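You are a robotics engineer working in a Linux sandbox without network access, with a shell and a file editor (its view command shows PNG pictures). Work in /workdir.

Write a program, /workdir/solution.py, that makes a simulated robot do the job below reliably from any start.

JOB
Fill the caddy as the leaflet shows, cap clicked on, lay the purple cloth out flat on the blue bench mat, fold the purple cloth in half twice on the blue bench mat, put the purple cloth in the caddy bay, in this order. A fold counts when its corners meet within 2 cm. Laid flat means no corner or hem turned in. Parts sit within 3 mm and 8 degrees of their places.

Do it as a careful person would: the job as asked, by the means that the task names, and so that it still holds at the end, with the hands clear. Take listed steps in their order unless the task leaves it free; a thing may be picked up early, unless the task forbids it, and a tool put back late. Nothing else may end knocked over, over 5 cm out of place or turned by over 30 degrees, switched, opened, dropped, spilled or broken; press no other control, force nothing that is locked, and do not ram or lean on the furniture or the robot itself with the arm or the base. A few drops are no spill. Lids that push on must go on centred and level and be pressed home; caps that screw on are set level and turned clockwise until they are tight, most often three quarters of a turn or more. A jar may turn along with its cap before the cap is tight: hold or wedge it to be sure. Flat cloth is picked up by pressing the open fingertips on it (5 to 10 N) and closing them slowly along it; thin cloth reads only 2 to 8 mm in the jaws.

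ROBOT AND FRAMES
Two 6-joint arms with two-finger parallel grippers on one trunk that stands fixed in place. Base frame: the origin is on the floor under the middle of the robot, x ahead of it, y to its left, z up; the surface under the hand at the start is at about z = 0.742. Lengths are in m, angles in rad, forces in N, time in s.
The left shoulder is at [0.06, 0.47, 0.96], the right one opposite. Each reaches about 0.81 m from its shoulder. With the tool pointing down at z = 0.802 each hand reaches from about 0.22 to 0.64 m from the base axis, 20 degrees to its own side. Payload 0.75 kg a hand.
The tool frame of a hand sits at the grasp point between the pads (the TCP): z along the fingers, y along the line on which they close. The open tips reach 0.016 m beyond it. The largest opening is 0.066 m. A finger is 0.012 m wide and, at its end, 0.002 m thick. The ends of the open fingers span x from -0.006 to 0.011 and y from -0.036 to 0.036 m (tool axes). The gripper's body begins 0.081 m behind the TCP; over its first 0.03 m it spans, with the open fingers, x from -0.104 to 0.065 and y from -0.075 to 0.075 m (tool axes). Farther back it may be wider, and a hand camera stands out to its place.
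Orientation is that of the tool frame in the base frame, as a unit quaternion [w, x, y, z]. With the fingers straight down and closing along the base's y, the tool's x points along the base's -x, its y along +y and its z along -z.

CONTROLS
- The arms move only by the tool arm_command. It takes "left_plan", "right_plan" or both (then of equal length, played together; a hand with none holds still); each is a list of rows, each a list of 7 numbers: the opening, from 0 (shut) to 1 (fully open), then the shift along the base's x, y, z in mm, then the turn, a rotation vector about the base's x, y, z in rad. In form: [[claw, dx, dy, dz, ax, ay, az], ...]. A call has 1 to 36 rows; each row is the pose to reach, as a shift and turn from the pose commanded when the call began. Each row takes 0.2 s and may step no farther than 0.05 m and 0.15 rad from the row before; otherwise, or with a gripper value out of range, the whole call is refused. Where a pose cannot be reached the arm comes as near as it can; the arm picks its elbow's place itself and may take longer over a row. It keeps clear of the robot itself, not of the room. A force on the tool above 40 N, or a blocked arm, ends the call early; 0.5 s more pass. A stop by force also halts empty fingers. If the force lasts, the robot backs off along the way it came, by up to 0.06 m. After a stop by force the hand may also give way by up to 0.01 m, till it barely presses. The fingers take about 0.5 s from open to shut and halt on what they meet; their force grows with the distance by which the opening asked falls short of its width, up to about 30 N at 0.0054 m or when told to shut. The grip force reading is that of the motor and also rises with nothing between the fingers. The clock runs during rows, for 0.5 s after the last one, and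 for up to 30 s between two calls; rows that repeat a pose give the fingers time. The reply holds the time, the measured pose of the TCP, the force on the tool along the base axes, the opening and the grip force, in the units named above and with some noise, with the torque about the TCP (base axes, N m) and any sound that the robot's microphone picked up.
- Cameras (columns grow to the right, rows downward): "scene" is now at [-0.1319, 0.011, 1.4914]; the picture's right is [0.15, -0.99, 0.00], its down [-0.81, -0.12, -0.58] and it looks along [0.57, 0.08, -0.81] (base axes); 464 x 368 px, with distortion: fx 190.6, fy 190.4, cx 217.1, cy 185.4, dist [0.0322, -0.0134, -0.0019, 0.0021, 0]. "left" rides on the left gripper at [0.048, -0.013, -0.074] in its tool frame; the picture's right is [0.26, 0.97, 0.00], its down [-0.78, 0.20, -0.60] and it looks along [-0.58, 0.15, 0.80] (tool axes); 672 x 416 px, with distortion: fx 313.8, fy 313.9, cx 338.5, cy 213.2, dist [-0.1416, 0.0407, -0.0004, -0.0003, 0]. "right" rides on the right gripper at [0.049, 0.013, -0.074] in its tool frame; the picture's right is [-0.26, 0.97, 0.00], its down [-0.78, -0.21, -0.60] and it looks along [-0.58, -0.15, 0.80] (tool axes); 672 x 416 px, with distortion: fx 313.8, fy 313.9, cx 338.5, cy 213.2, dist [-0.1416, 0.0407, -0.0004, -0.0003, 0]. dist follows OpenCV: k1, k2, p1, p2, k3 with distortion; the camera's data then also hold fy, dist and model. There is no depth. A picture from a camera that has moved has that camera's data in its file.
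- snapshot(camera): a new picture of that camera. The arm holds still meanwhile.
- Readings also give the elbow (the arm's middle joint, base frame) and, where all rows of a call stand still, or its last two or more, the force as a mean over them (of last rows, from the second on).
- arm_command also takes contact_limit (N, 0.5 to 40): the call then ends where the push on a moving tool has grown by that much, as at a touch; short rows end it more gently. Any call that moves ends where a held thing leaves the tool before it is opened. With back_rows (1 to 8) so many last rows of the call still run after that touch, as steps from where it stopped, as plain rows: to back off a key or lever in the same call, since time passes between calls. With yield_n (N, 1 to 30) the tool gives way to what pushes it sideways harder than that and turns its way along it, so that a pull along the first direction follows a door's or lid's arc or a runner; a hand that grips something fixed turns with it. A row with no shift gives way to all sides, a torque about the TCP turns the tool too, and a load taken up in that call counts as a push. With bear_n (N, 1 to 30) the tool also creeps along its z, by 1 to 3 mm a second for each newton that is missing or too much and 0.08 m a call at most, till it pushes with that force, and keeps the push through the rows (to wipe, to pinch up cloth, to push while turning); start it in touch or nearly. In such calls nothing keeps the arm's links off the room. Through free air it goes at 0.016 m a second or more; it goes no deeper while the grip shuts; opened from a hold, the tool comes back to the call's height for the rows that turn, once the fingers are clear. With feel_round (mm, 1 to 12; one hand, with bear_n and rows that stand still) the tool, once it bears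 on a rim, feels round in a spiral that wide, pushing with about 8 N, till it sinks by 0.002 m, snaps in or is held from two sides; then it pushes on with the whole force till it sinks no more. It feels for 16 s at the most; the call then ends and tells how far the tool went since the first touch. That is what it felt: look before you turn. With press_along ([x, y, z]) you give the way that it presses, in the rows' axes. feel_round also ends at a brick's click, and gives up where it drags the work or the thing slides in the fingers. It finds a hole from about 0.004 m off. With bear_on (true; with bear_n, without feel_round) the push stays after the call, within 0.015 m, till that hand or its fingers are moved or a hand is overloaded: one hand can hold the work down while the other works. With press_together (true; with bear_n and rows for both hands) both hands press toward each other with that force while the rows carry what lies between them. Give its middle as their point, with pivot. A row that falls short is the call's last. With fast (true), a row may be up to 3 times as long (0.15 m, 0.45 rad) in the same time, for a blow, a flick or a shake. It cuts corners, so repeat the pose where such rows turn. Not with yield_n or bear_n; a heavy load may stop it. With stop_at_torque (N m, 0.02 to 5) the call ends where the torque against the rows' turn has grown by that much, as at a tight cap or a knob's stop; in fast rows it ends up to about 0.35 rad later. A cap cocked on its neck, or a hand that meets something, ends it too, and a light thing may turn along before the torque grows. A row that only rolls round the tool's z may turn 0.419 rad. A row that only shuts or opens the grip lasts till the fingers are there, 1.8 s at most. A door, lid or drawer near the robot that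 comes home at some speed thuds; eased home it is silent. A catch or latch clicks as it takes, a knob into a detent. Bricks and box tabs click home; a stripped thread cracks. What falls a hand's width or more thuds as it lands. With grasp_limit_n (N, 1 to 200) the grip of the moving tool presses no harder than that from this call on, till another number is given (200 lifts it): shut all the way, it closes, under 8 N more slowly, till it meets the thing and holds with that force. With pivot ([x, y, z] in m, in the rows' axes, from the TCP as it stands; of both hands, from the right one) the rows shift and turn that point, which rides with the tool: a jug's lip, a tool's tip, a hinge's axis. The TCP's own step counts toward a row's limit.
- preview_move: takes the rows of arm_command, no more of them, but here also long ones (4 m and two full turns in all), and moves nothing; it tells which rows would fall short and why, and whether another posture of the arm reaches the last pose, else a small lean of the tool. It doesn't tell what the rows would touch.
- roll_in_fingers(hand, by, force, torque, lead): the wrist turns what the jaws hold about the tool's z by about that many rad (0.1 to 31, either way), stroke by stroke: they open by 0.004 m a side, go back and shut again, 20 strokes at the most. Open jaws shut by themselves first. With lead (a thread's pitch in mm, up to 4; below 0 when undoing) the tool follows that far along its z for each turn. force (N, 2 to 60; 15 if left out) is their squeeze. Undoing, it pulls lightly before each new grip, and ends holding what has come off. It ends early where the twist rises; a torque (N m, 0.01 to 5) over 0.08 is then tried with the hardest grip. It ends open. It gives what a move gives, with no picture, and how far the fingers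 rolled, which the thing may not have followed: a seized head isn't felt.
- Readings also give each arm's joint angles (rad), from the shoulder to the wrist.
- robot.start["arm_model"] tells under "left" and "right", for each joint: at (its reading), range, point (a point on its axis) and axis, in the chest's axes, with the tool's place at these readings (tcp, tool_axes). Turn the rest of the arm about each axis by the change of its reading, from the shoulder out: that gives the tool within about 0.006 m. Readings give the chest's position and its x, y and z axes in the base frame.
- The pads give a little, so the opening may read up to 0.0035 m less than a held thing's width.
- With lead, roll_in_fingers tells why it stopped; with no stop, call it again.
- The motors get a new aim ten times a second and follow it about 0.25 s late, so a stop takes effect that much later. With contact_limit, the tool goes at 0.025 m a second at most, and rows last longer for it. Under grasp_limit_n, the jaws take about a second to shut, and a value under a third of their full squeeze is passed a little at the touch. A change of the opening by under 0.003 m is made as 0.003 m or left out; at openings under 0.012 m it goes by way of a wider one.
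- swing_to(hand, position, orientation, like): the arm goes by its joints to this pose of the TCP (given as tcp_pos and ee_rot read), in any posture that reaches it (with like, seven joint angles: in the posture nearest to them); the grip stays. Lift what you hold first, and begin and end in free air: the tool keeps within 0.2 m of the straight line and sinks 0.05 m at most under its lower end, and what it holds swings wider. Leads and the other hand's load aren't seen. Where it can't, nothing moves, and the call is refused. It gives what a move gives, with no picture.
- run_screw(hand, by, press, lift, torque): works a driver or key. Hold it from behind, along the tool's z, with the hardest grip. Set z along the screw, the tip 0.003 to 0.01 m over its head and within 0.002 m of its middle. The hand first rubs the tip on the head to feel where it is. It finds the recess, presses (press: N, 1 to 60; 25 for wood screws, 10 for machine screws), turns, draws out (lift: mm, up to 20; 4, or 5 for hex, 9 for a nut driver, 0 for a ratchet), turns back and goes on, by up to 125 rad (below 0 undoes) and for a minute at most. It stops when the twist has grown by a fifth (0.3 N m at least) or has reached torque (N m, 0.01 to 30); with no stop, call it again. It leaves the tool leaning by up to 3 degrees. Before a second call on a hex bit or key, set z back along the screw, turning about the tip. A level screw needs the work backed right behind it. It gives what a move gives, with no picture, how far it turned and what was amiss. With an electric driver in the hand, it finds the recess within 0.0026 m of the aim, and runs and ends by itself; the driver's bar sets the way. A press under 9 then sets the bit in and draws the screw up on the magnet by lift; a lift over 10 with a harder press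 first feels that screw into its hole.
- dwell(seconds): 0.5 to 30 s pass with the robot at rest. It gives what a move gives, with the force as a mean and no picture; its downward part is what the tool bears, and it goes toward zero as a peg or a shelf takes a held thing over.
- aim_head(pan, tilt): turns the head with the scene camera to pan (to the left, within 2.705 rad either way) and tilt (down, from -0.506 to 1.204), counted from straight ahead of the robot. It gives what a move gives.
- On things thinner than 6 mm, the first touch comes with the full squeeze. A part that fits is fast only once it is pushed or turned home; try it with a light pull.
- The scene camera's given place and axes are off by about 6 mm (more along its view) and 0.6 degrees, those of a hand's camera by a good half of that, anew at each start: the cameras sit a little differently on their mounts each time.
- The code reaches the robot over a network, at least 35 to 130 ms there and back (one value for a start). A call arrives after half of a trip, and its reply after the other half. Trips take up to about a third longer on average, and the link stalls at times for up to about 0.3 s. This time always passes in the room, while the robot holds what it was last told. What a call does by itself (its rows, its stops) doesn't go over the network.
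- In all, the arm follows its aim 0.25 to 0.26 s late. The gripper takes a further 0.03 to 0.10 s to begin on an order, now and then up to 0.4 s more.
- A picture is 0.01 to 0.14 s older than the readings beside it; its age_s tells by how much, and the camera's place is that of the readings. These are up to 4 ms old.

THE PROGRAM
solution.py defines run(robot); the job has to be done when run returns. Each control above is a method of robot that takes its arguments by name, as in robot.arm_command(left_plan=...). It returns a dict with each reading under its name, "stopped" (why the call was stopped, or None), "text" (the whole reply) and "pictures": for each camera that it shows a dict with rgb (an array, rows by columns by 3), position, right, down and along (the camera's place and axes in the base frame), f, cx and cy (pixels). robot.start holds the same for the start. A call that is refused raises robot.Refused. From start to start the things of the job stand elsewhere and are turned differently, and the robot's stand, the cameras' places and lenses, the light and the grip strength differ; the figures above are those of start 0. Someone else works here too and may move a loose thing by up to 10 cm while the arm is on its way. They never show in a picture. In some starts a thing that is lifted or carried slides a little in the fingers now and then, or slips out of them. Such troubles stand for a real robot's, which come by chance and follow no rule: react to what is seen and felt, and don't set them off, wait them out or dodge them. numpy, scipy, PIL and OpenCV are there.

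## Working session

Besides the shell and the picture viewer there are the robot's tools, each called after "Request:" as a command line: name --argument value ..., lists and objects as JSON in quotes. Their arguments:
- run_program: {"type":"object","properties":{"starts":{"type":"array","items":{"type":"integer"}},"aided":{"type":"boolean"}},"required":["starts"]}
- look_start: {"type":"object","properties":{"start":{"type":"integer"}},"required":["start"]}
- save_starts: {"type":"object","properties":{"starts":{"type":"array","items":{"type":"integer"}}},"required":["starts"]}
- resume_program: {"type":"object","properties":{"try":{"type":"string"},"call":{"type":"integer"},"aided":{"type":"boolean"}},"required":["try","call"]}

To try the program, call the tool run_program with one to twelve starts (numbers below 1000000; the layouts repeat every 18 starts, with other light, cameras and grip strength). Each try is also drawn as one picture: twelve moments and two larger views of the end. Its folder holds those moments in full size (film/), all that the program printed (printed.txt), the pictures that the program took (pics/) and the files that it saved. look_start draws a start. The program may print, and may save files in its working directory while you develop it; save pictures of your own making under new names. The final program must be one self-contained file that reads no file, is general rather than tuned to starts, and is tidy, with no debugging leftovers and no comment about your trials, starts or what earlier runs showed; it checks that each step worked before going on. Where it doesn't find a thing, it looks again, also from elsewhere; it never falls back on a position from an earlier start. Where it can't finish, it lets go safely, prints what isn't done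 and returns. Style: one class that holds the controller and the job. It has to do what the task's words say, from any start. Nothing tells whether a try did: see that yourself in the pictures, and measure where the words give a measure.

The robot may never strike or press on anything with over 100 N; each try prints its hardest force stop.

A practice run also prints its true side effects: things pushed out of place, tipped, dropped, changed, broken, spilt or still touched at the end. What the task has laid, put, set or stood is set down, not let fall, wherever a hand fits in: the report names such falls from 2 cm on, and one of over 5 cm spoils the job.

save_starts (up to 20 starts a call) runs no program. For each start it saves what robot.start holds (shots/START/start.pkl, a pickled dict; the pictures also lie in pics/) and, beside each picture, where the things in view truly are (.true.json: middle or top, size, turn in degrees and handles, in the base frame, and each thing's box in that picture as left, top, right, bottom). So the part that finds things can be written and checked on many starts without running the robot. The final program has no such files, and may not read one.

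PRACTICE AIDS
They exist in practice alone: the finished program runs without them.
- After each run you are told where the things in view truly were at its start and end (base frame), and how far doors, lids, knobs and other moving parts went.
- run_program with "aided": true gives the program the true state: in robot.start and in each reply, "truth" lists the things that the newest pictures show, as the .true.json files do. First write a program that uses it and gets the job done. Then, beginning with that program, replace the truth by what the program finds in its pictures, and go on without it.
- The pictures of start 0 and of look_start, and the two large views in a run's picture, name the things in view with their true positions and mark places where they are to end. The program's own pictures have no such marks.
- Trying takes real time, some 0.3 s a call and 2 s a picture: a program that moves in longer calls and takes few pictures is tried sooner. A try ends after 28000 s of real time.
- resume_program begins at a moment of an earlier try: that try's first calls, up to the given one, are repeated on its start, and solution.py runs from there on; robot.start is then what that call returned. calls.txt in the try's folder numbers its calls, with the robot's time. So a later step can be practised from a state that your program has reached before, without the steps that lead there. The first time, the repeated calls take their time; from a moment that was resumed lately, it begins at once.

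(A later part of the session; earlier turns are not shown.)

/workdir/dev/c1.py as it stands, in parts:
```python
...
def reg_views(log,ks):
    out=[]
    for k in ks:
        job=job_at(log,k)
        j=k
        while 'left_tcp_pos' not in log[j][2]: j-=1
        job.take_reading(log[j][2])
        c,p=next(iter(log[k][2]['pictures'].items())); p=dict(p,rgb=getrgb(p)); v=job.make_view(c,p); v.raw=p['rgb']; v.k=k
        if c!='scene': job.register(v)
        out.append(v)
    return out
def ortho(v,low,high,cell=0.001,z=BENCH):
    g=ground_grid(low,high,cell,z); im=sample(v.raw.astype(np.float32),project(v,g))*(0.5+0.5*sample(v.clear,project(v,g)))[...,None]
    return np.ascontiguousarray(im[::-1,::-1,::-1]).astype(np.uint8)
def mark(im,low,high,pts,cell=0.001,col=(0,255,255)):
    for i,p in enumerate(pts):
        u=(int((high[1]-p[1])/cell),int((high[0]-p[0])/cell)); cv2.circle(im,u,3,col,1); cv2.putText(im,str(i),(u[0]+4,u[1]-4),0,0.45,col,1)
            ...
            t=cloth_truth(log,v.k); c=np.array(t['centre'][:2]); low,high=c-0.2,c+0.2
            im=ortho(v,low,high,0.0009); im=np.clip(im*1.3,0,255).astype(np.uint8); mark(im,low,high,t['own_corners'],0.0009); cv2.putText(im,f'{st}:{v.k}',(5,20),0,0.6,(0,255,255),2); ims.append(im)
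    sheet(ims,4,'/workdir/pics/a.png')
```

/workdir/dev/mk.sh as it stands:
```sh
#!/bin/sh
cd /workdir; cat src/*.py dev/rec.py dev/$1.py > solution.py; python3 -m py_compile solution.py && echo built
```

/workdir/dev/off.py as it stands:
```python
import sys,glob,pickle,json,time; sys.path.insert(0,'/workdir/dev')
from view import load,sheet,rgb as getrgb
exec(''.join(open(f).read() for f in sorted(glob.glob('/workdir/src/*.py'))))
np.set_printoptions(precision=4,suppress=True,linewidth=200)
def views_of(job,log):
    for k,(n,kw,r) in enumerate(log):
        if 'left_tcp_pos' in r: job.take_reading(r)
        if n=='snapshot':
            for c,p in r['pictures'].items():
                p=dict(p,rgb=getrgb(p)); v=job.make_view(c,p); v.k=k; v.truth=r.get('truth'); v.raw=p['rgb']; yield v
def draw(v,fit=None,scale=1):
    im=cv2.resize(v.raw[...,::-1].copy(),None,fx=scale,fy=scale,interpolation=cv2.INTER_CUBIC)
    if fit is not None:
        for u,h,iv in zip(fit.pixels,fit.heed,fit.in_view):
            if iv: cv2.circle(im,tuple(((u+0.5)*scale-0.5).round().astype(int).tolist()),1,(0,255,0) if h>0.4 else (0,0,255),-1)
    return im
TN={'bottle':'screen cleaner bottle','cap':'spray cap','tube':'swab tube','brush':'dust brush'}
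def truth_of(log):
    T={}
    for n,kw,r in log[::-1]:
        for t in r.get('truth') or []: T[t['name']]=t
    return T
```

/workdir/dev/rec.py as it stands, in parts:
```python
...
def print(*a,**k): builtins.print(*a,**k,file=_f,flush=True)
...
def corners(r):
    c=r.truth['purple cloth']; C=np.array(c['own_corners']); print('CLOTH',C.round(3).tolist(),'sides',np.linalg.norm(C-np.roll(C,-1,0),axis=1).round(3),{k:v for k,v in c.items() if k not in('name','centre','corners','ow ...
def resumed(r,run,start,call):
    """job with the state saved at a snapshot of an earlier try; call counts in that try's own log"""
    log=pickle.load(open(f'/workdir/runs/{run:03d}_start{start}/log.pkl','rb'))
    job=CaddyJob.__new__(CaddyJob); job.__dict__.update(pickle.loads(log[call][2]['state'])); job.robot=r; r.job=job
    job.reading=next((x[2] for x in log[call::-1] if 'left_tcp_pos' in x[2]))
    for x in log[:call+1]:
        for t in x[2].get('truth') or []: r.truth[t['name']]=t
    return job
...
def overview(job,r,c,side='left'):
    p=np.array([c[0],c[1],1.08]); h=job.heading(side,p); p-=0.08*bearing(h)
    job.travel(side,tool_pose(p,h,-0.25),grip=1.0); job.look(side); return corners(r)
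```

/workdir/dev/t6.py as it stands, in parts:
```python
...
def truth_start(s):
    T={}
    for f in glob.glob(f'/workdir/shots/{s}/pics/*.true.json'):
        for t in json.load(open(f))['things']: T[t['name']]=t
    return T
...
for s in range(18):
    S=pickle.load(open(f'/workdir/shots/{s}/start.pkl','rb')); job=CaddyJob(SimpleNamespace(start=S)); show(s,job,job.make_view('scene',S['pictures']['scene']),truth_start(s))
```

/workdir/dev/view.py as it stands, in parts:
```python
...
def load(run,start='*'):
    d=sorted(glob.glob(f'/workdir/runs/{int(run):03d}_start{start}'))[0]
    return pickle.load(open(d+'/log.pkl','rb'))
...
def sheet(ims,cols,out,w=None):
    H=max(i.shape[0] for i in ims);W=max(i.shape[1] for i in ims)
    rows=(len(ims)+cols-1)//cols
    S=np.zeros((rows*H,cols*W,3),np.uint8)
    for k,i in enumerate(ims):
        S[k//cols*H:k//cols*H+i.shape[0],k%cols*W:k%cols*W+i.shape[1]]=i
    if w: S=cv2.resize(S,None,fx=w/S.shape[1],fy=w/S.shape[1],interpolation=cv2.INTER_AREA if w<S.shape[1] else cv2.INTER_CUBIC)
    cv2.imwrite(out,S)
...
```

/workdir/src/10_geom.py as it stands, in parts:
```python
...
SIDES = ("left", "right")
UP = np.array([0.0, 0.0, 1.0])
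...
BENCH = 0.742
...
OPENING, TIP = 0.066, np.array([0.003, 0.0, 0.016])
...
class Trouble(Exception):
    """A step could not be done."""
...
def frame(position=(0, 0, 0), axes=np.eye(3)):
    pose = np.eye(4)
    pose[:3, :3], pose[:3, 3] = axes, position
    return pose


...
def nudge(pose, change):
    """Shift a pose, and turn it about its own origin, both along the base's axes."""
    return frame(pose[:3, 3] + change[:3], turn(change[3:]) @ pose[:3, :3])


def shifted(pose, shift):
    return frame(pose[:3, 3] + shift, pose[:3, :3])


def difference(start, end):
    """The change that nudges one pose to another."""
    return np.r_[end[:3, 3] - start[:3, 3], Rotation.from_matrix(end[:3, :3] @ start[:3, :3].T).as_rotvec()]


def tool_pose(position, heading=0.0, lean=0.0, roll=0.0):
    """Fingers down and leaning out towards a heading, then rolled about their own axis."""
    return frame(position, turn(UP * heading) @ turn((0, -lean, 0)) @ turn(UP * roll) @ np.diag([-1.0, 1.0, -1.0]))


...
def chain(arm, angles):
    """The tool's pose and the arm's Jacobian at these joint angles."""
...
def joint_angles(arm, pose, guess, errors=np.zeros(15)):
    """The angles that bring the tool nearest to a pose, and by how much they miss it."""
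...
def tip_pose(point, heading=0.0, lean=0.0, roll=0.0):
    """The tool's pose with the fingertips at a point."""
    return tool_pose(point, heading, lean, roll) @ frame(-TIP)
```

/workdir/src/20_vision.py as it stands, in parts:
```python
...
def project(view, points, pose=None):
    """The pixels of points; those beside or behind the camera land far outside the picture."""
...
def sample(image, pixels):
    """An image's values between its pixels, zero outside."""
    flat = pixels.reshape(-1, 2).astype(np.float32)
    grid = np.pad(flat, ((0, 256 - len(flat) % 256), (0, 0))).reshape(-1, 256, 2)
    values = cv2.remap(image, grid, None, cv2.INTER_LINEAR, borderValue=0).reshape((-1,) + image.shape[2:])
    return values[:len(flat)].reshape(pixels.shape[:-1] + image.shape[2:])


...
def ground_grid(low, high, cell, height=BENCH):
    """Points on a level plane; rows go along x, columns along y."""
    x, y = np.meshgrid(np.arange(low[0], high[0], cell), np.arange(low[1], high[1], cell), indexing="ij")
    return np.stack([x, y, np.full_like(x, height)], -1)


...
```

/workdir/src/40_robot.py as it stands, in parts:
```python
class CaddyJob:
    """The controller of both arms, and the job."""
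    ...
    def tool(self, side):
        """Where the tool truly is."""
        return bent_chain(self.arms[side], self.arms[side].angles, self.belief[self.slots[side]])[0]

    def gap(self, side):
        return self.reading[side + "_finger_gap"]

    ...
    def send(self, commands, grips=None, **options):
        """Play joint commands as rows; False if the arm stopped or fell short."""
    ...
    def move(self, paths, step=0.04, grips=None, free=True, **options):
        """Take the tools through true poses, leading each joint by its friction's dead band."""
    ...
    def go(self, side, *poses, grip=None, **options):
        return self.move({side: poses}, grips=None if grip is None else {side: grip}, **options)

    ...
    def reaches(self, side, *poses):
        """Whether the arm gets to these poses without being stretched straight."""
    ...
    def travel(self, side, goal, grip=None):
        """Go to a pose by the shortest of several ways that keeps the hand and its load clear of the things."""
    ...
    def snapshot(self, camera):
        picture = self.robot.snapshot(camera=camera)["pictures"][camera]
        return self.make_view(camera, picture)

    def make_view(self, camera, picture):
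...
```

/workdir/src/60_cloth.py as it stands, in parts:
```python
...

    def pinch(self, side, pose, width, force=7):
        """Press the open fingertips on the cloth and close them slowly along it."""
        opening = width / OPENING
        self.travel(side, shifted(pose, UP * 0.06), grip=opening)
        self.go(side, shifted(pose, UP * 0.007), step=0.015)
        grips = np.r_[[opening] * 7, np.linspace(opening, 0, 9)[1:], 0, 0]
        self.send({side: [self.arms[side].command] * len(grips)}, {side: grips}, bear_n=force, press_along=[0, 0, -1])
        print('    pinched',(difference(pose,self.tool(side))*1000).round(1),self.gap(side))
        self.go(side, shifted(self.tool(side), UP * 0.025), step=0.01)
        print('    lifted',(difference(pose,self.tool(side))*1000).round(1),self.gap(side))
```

View /workdir/pics/a.png

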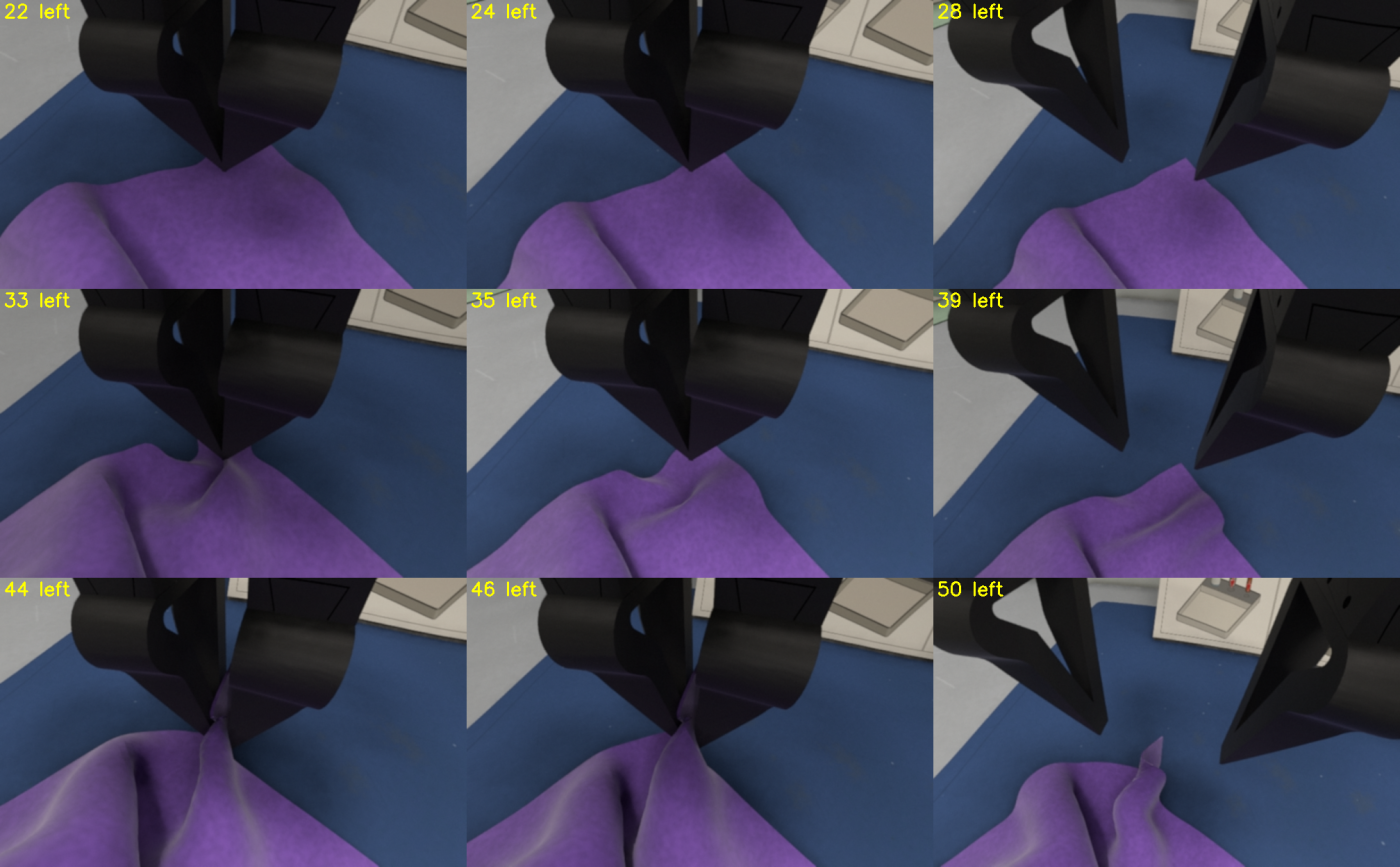

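```bash
cd /workdir; python3 - <<'E'
s=open('src/60_cloth.py').read()
s=s[:s.index('    def pinch')]+'''    def bear(self, changes, grips=None, force=6):
        """Keep the fingertips pressed down through rows of shifts and turns about them."""
        commands = {}
        for side, rows in changes.items():
            arm = self.arms[side]
            tips = chain(arm, arm.command)[0] @ frame(TIP)
            commands[side] = [joint_angles(arm, nudge(tips, row) @ frame(-TIP), arm.command)[0] for row in rows]
        return self.send(commands, grips, bear_n=force, press_along=[0, 0, -1])

    def press_level(self, side, force=6):
        """Press both fingertips on the bench."""
        self.bear({side: np.zeros((6, 6))}, force=force)
        for _ in range(3):
            across = self.tool(side)[:3, 1]
            print('    tilt',round(across[2]*1000,1))
            if abs(across[2]) < 0.007:
                break
            self.bear({side: [np.r_[0, 0, 0, np.cross(UP, across) * (across[2] + 0.004 * np.sign(across[2]))]] * 3}, force=force)

    def pinch(self, side, pose, width, force=6):
        """Press the open fingertips on the cloth and close them slowly along it."""
        opening = width / OPENING
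        self.travel(side, shifted(pose, UP * 0.05), grip=opening)
        self.go(side, shifted(pose, UP * 0.007), step=0.015)
        self.press_level(side, force)
        print('    pressed',(difference(pose,self.tool(side))*1000).round(1))
        grips = np.r_[np.linspace(opening, 0, int(width / 0.0045) + 1)[1:], 0, 0]
        self.bear({side: np.zeros((len(grips), 6))}, {side: grips}, force)
        print('    pinched',(difference(pose,self.tool(side))*1000).round(1),self.gap(side),round(self.tool(side)[2,1]*1000,1))
        self.go(side, shifted(self.tool(side), UP * 0.025), step=0.01)
'''
open('src/60_cloth.py','w').write(s)
s=open('dev/rec.py').read()
s+='''def level_pose(job,side,p,h):
    for lean in np.arange(0,0.8,0.05):
        pose=tip_pose(np.r_[p[:2],BENCH+0.002],h,lean)
        if job.reaches(side,pose,shifted(pose,UP*0.05)): print('    lean',round(lean,2)); return pose
    raise Trouble('unreachable')
def run2(job,*ps,**kw): return job.move({s:[p[s] for p in ps] for s in ps[0]},**kw)
SG=(('left',1),('right',-1))
'''
open('dev/rec.py','w').write(s)
E
cat > dev/e8.py <<'E'
def main(r):
    job=resumed(r,9,11,34)
    cy=0.02; x0=0.25
    C=corners(r)
    job.pinch('left',level_pose(job,'left',C[3,:2]+(-0.034,-0.002),-0.1),0.048); job.snapshot('left')
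    job.pinch('right',level_pose(job,'right',(0.395,-0.068),-0.8),0.048); job.snapshot('right')
    def both(x,z,half,lean=0.0,h=0.7):
        return {s:tip_pose((x,cy+sg*half,z),sg*h,lean) for s,sg in SG}
    job.move({s:[shifted(job.tool(s),UP*0.08)] for s in SIDES},step=0.02)
    run2(job,both(0.35,1.0,0.10),both(x0,1.05,0.10),step=0.03)
    job.snapshot('scene'); corners(r)
    run2(job,both(x0,1.05,0.112),step=0.01); job.snapshot('scene'); corners(r)
    run2(job,both(x0+0.0,1.0,0.112),both(x0+0.13,0.87,0.112),step=0.02);  job.snapshot('scene'); corners(r)
    run2(job,both(x0+0.24,0.77,0.112),both(x0+0.25,0.752,0.112),step=0.02)
    job.snapshot('scene'); corners(r); job.snapshot('left'); job.snapshot('right')
    for s,sg in SG:
        job.press_level(s,3)
        n=10; job.bear({s:[np.r_[np.array([1,sg,0])*0.022*(i+1)/n,0,0,0] for i in range(n)]},{s:np.linspace(0,0.048/OPENING,n+1)[1:]},3)
        job.go(s,shifted(job.tool(s),UP*0.06),step=0.015); job.snapshot(s); corners(r)
    job.travel('right',tool_pose((0.3,-0.45,1.05)))
    overview(job,r,(x0+0.15,cy)); job.snapshot('scene')
E
dev/mk.sh e8; cat > dev/lg.sh <<'E'
#!/bin/sh
grep -v 'snapshot\|travel\|    look' /workdir/runs/0$1*/log.txt -h | sed 's/, .press_along.: \[0, 0, -1\]//; s/ arm_command//' | cut -c1-${2:-230}
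E
chmod +x dev/lg.sh
```

```text
built
```

Request:
resume_program --try "009_start11" --call 34 --aided true

```text
start 11: the program ran to its end; ended at 130 s after 36 calls; force stops 0; side effects: none; picture: runs/013_start11/film.png
truly, at the start (base frame, m): screen cleaner bottle middle [0.661, -0.244, 0.791], turned 107.0 degrees; swab tube middle [0.62, -0.195, 0.784], turned 104.0 degrees; dust brush middle [0.663, -0.35, 0.793], turned -111.0 degrees; spray cap middle [0.616, -0.41, 0.756], turned -122.0 degrees; purple cloth middle [0.493, 0.431, 0.755], its own corners [[0.548, 0.484, 0.748], [0.465, 0.466, 0.741], [0.384, 0.352, 0.741], [0.604, 0.406, 0.741]], 30% lying open; blue bench mat top [0.555, -0.1, 0.742], turned -90.0 degrees; caddy bay top [0.401, -0.285, 0.746], turned -90.0 degrees; back cover middle [0.485, -0.705, 0.748], turned -95.0 degrees; phone frame middle [0.485, -0.805, 0.745], turned -86.0 degrees
truly, at the end (base frame, m): screen cleaner bottle middle [0.661, -0.244, 0.791], turned 107.0 degrees; swab tube middle [0.62, -0.195, 0.784], turned 104.0 degrees; dust brush middle [0.663, -0.35, 0.793], turned -111.0 degrees; spray cap middle [0.616, -0.41, 0.756], turned -122.0 degrees; purple cloth middle [0.4, 0.025, 0.746], its own corners [[0.242, 0.161, 0.741], [0.29, -0.034, 0.744], [0.562, -0.105, 0.757], [0.533, 0.168, 0.748]], 85% lying open; blue bench mat top [0.555, -0.1, 0.742], turned -90.0 degrees; caddy bay top [0.401, -0.285, 0.746], turned -90.0 degrees; cleaning caddy middle [0.435, -0.285, 0.757], turned -90.0 degrees; back cover middle [0.485, -0.705, 0.748], turned -95.0 degrees
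```

```bash
cd /workdir; dev/lg.sh 13 | grep -v '  #';  python3 dev/view.py 13 all 4 1800
```

```text
CLOTH [[0.416, 0.241, 0.743], [0.378, 0.185, 0.743], [0.37, -0.056, 0.76], [0.562, 0.115, 0.743]] sides [0.068 0.242 0.258 0.193] {'top_z': 0.781, 'lies_open': 0.41}
    lean 0.05
    tilt -3.8
    pressed [ 0.6 -1.1 -0.6 -4.4 -5.4  5.3]
    pinched [  4.4  -2.7  -0.5 -13.1 -21.   11.7] 0.0029 -11.1
    lean 0.0
    tilt 8.2
    tilt 1.5
    pressed [ 1.9  4.2 -1.5  0.5 -1.6 -6.9]
    pinched [ 3.7  8.  -1.4 12.3 -5.1 -8.6] 0.0016 12.2
CLOTH [[0.253, 0.166, 0.825], [0.201, -0.024, 0.844], [0.292, -0.102, 1.072], [0.268, 0.14, 1.038]] sides [0.198 0.258 0.246 0.215] {'top_z': 1.076, 'lies_open': 0.18}
CLOTH [[0.24, 0.171, 0.816], [0.183, -0.052, 0.836], [0.286, -0.113, 1.066], [0.265, 0.145, 1.027]] sides [0.231 0.259 0.262 0.214] {'top_z': 1.066, 'lies_open': 0.17}
CLOTH [[0.235, 0.172, 0.679], [0.228, -0.031, 0.705], [0.414, -0.097, 0.877], [0.385, 0.155, 0.844]] sides [0.205 0.262 0.256 0.224] {'top_z': 0.878, 'lies_open': 0.46}
CLOTH [[0.244, 0.175, 0.741], [0.262, -0.029, 0.745], [0.538, -0.101, 0.762], [0.506, 0.159, 0.743]] sides [0.205 0.286 0.263 0.262] {'top_z': 0.768, 'lies_open': 0.75}
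    tilt -5.5
CLOTH [[0.242, 0.174, 0.741], [0.263, -0.029, 0.745], [0.538, -0.1, 0.763], [0.531, 0.169, 0.75]] sides [0.204 0.285 0.269 0.289] {'top_z': 0.763, 'lies_open': 0.81}
    tilt -0.5
CLOTH [[0.242, 0.161, 0.741], [0.29, -0.034, 0.744], [0.562, -0.105, 0.757], [0.533, 0.168, 0.748]] sides [0.201 0.281 0.275 0.291] {'top_z': 0.767, 'lies_open': 0.85}
CLOTH [[0.242, 0.161, 0.741], [0.29, -0.034, 0.744], [0.562, -0.105, 0.757], [0.533, 0.168, 0.748]] sides [0.201 0.281 0.275 0.291] {'top_z': 0.767, 'lies_open': 0.85}
```

View /workdir/pics/a.png

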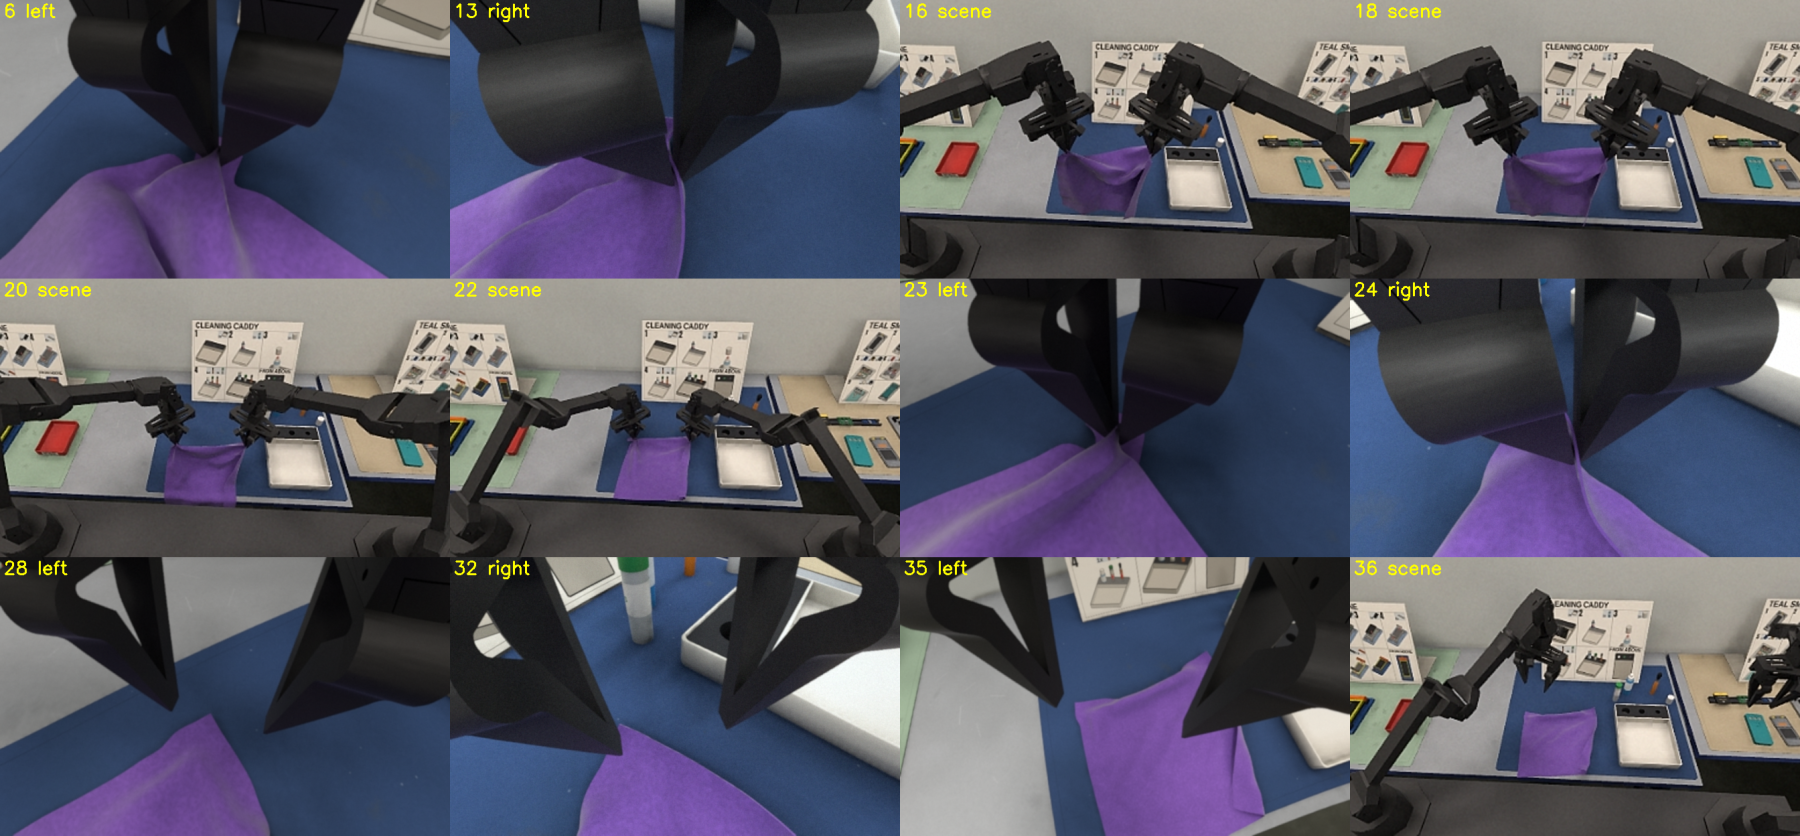

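```bash
cd /workdir; cat > dev/e8.py <<'E'
def main(r):
    job=resumed(r,13,11,36)
    cy=0.02; x0=0.25
    C=corners(r)
    job.pinch('left',level_pose(job,'left',C[3,:2]+(-0.026,-0.026),0.78),0.048); job.snapshot('left')
    job.pinch('right',level_pose(job,'right',C[2,:2]+(-0.024,0.012),-0.2),0.048); job.snapshot('right')
    def both(x,z,half,lean=0.0,h=0.7):
        return {s:tip_pose((x,cy+sg*half,z),sg*h,lean) for s,sg in SG}
    job.move({s:[shifted(job.tool(s),UP*0.08)] for s in SIDES},step=0.02)
    run2(job,both(0.35,1.0,0.11),both(x0,1.05,0.11),step=0.03)
    for half in (0.12,0.127,0.134,0.14):
        run2(job,both(x0,1.05,half),step=0.01); job.snapshot('scene'); corners(r); print('   span',np.linalg.norm(job.tool('left')[:3,3]-job.tool('right')[:3,3]))
    half=0.132
    run2(job,both(x0,1.05,half),both(x0-0.01,0.95,half),both(x0+0.10,0.82,half),step=0.02);  job.snapshot('scene'); corners(r)
    run2(job,both(x0+0.22,0.77,half),both(x0+0.27,0.752,half),step=0.02)
    job.snapshot('scene'); corners(r); job.snapshot('left'); job.snapshot('right')
    job.bear({s:np.zeros((6,6)) for s in SIDES},None,3)
    n=10; job.bear({s:[np.r_[np.array([1,sg,0])*0.018*(i+1)/n,0,0,0] for i in range(n)] for s,sg in SG},{s:np.linspace(0,0.048/OPENING,n+1)[1:] for s in SIDES},3)
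    job.move({s:[shifted(job.tool(s),UP*0.06)] for s in SIDES},step=0.015)
    job.travel('right',tool_pose((0.3,-0.45,1.05)))
    overview(job,r,(x0+0.15,cy)); job.snapshot('scene')
E
dev/mk.sh e8
```

```text
built
```

Request:
resume_program --try "013_start11" --call 70 --aided true

```text
start 11: the program ran to its end; ended at 202 s after 36 calls; force stops 0; side effects: none; picture: runs/014_start11/film.png
truly, at the start (base frame, m): screen cleaner bottle middle [0.661, -0.244, 0.791], turned 107.0 degrees; swab tube middle [0.62, -0.195, 0.784], turned 104.0 degrees; dust brush middle [0.663, -0.35, 0.793], turned -111.0 degrees; spray cap middle [0.616, -0.41, 0.756], turned -122.0 degrees; purple cloth middle [0.493, 0.431, 0.755], its own corners [[0.548, 0.484, 0.748], [0.465, 0.466, 0.741], [0.384, 0.352, 0.741], [0.604, 0.406, 0.741]], 30% lying open; blue bench mat top [0.555, -0.1, 0.742], turned -90.0 degrees; caddy bay top [0.401, -0.285, 0.746], turned -90.0 degrees; back cover middle [0.485, -0.705, 0.748], turned -95.0 degrees; phone frame middle [0.485, -0.805, 0.745], turned -86.0 degrees
truly, at the end (base frame, m): screen cleaner bottle middle [0.661, -0.244, 0.791], turned 107.0 degrees; swab tube middle [0.62, -0.195, 0.784], turned 104.0 degrees; dust brush middle [0.663, -0.35, 0.793], turned -111.0 degrees; spray cap middle [0.616, -0.41, 0.756], turned -122.0 degrees; purple cloth middle [0.334, -0.104, 0.743], its own corners [[0.228, -0.015, 0.651], [0.268, -0.151, 0.75], [0.541, -0.146, 0.753], [0.254, -0.099, 0.743]], 36% lying open; blue bench mat top [0.555, -0.1, 0.742], turned -90.0 degrees; caddy bay top [0.401, -0.285, 0.746], turned -90.0 degrees; cleaning caddy middle [0.435, -0.285, 0.757], turned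 -90.0 degrees; back cover middle [0.485, -0.705, 0.748], turned -95.0 degrees
```

```bash
cd /workdir; dev/lg.sh 14 200;  python3 dev/view.py 14 all 4 1800
```

```text
CLOTH [[0.242, 0.161, 0.741], [0.29, -0.034, 0.744], [0.562, -0.105, 0.757], [0.533, 0.168, 0.748]] sides [0.201 0.281 0.275 0.291] {'top_z': 0.767, 'lies_open': 0.85}
    lean 0.0
  #1 t=133.8 l n=13 p=[0.4995, 0.1427, 0.8073] F=[-1.2, 1.0, 0.9] gap=0.0479 gf=0.1  w=2.5 
  #2 t=135.4 l n=5 p=[0.5113, 0.1396, 0.7654] F=[-5.1, 3.1, 1.2] gap=0.0479 gf=0.0  w=1.6 
  #3 t=137.3 l n=6 p=[0.5132, 0.1387, 0.7591] F=[-5.8, 3.5, 9.2] gap=0.0481 gf=0.7 {'bear_n': 6} w=3.9 
    tilt -4.4
    pressed [ 2.1  0.5 -1.  -2.7 -3.4  6.6]
  #4 t=145.5 l n=12 p=[0.5162, 0.1374, 0.7592] F=[-1.7, 0.3, 7.9] gap=0.0034 gf=5.3 {'bear_n': 6} w=22.3 
    pinched [  5.1  -0.8  -1.  -15.4 -14.   14.2] 0.0034 -20.8
  #5 t=147.1 l n=5 p=[0.5165, 0.1369, 0.7685] F=[0.7, -0.6, -2.3] gap=0.0029 gf=4.3  w=4.3 
    lean 0.2
  #7 t=151.0 r n=15 p=[0.5334, -0.0945, 0.7935] F=[-4.9, -5.5, 0.3] gap=0.0477 gf=0.0  w=9.3 
  #8 t=152.4 r n=4 p=[0.5415, -0.0925, 0.7677] F=[-1.6, 0.1, 1.1] gap=0.0477 gf=0.2  w=3.2 
  #9 t=154.2 r n=6 p=[0.5423, -0.0919, 0.7607] F=[-7.8, -5.2, 9.0] gap=0.0473 gf=0.0 {'bear_n': 6} w=4.3 
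    tilt 7.3
  #10 t=155.4 r n=3 p=[0.5428, -0.0914, 0.761] F=[-2.1, -0.7, 8.6] gap=0.0473 gf=0.0 {'bear_n': 6} w=3.0 
    tilt -2.3
    pressed [ 3.8 -0.8  1.6 -4.2 -9.3 -9.7]
  #11 t=165.8 r n=12 p=[0.5429, -0.0887, 0.761] F=[-4.9, -2.4, 6.2] gap=0.0022 gf=28.9 {'bear_n': 6} w=26.2 
    pinched [  3.9   1.9   1.6  -2.5 -17.5  -9.8] 0.0022 1.1
  #12 t=167.4 r n=5 p=[0.5424, -0.0877, 0.7709] F=[2.3, 3.1, -2.5] gap=0.0022 gf=29.3  w=4.3 
  #14 t=169.4 l n=6 p=[0.5182, 0.1323, 0.8547] F=[-1.0, 0.4, -1.6] gap=0.0029 gf=4.5 r n=6 p=[0.544, -0.0858, 0.8493] F=[-0.5, 0.7, -2.2] gap=0.0022 gf=29.2  w=5.1 
  #15 t=173.2 l n=15 p=[0.2595, 0.124, 1.0777] F=[1.9, -3.0, 0.5] gap=0.0029 gf=4.3 r n=15 p=[0.2571, -0.087, 1.0782] F=[3.1, 5.2, 1.5] gap=0.0022 gf=29.1  w=12.4 
  #16 t=174.6 l n=4 p=[0.2515, 0.1329, 1.066] F=[1.2, -7.5, 0.3] gap=0.003 gf=4.8 r n=4 p=[0.2517, -0.0962, 1.0654] F=[0.5, 7.3, 1.5] gap=0.0022 gf=29.0  w=4.3 
CLOTH [[0.285, 0.148, 0.812], [0.189, -0.05, 0.824], [0.27, -0.106, 1.065], [0.275, 0.155, 1.057]] sides [0.22  0.26  0.261 0.245] {'top_z': 1.067, 'lies_open': 0.13}
   span 0.2351722834594601
  #18 t=176.2 l n=4 p=[0.2477, 0.1376, 1.066] F=[1.8, -15.6, 1.8] gap=0.0042 gf=8.3 r n=4 p=[0.2484, -0.1014, 1.0648] F=[1.4, 16.5, 2.2] gap=0.0022 gf=29.1  w=3.8 
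CLOTH [[0.252, 0.159, 0.804], [0.184, -0.062, 0.823], [0.267, -0.111, 1.064], [0.271, 0.157, 1.053]] sides [0.232 0.26  0.268 0.25 ] {'top_z': 1.067, 'lies_open': 0.13}
   span 0.24496088094715637
  #20 t=178.1 l n=4 p=[0.2635, 0.163, 1.0665] F=[0.1, 0.7, 0.6] gap=0.0 gf=23.2 r n=4 p=[0.265, -0.1258, 1.0661] F=[-0.2, 0.0, -0.9] gap=0.0022 gf=28.8  w=4.9 stopped in row 4 (left hand): the held th
CLOTH [[0.224, 0.067, 0.736], [0.213, -0.047, 0.832], [0.283, -0.136, 1.066], [0.295, -0.04, 0.816]] sides [0.149 0.26  0.268 0.151] {'top_z': 1.068, 'lies_open': 0.15}
   span 0.29448712296906543
  #22 t=179.7 l n=4 p=[0.2547, 0.1575, 1.0672] F=[2.3, -2.3, 0.9] gap=0.0 gf=22.7 r n=4 p=[0.2555, -0.1196, 1.0656] F=[2.2, 2.7, 0.8] gap=0.0022 gf=29.0  w=3.8 
CLOTH [[0.209, -0.075, 0.693], [0.214, -0.112, 0.824], [0.273, -0.129, 1.065], [0.308, -0.14, 0.815]] sides [0.136 0.249 0.253 0.17 ] {'top_z': 1.068, 'lies_open': 0.11}
   span 0.28280496931058696
  #24 t=184.2 l n=18 p=[0.3478, 0.1543, 0.8298] F=[-2.8, 2.7, 0.9] gap=0.0 gf=22.8 r n=18 p=[0.3475, -0.1177, 0.832] F=[-2.9, -2.8, 0.2] gap=0.0022 gf=28.9  w=12.6 
CLOTH [[0.226, -0.038, 0.5], [0.226, -0.129, 0.626], [0.365, -0.123, 0.83], [0.277, -0.091, 0.623]] sides [0.155 0.247 0.227 0.143] {'top_z': 0.834, 'lies_open': 0.13}
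  #26 t=187.4 l n=12 p=[0.5228, 0.1476, 0.7622] F=[-3.8, 4.0, 1.6] gap=0.0 gf=22.9 r n=12 p=[0.522, -0.1119, 0.7599] F=[-7.6, -4.6, 1.5] gap=0.0022 gf=28.8  w=11.3 
CLOTH [[0.226, -0.025, 0.645], [0.267, -0.151, 0.75], [0.532, -0.128, 0.756], [0.249, -0.1, 0.741]] sides [0.169 0.266 0.285 0.124] {'top_z': 0.767, 'lies_open': 0.36}
  #30 t=189.7 l n=6 p=[0.5236, 0.1474, 0.7576] F=[-9.9, 6.0, 7.6] gap=0.0 gf=22.5 r n=6 p=[0.5229, -0.1116, 0.7596] F=[-6.5, -4.1, 4.0] gap=0.0022 gf=29.4 {'bear_n': 3} w=5.4 
  #31 t=192.4 l n=10 p=[0.5346, 0.155, 0.7579] F=[-8.6, 2.4, 3.0] gap=0.0474 gf=0.0 r n=10 p=[0.5374, -0.1226, 0.7591] F=[-6.8, -2.6, 3.5] gap=0.0484 gf=0.0 {'bear_n': 3} w=7.3 
  #32 t=194.5 l n=7 p=[0.5388, 0.1575, 0.8092] F=[0.4, 1.1, -2.0] gap=0.0475 gf=0.1 r n=7 p=[0.5407, -0.1238, 0.8089] F=[0.1, -0.2, -2.3] gap=0.0484 gf=0.0  w=4.9 
  #33 t=197.9 r n=14 p=[0.3045, -0.448, 1.0678] F=[1.9, 0.6, 0.3] gap=0.0484 gf=0.0  w=3.4 
  #34 t=201.0 l n=16 p=[0.4026, 0.085, 1.0144] F=[-1.9, 2.6, -1.4] gap=0.0655 gf=0.1  w=2.4 left hand out of reach, approached as far as the arm can: row 11 (row 11: the arm is stretched; short by 0.0
CLOTH [[0.228, -0.015, 0.651], [0.268, -0.151, 0.75], [0.541, -0.146, 0.753], [0.254, -0.099, 0.743]] sides [0.173 0.273 0.291 0.127] {'top_z': 0.771, 'lies_open': 0.36}
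```

View /workdir/pics/a.png

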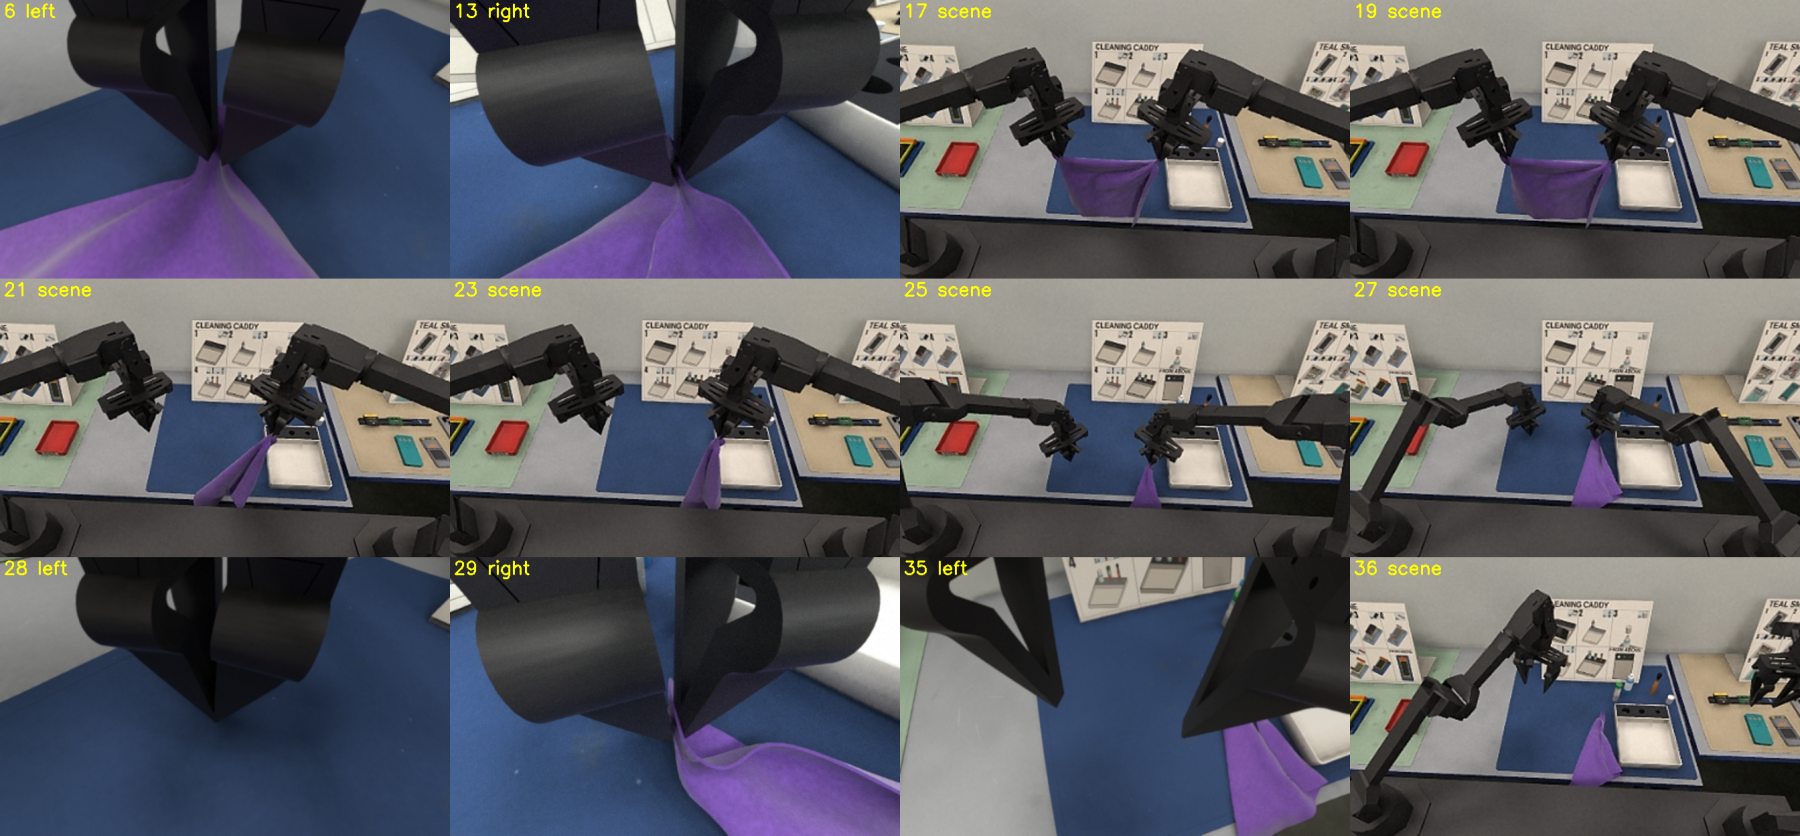

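```bash
cd /workdir; cat > dev/c2.py <<'E'
from c1 import *
ims=[]
for s in range(18):
    st=pickle.load(open(f'/workdir/shots/{s}/start.pkl','rb'))
    class R: start=st
    job=CaddyJob(R)
    T={}
    for f in glob.glob(f'/workdir/shots/{s}/pics/*.true.json'):
        for t in json.load(open(f))['things']: T[t['name']]=t
    t=T['purple cloth']; c=np.array(t['centre'][:2]); low,high=c-0.16,c+0.16
    best=None
    for cam in ('left','scene'):
        v=job.make_view(cam,st['pictures'][cam]); v.raw=st['pictures'][cam]['rgb']
        a=sample(v.maps['purple'],project(v,ground_grid(low,high,0.002))).sum()*(1.25 if cam=='left' else 1)
        if best is None or a>best[0]: best=a,v
    im=np.clip(ortho(best[1],low,high,0.0011)*1.4,0,255).astype(np.uint8); mark(im,low,high,t['own_corners'],0.0011); cv2.putText(im,str(s),(5,20),0,0.6,(0,255,255),2); ims.append(im)
sheet(ims,6,'/workdir/pics/a.png')
E
python3 dev/c2.py
```

```text
(no output)
```

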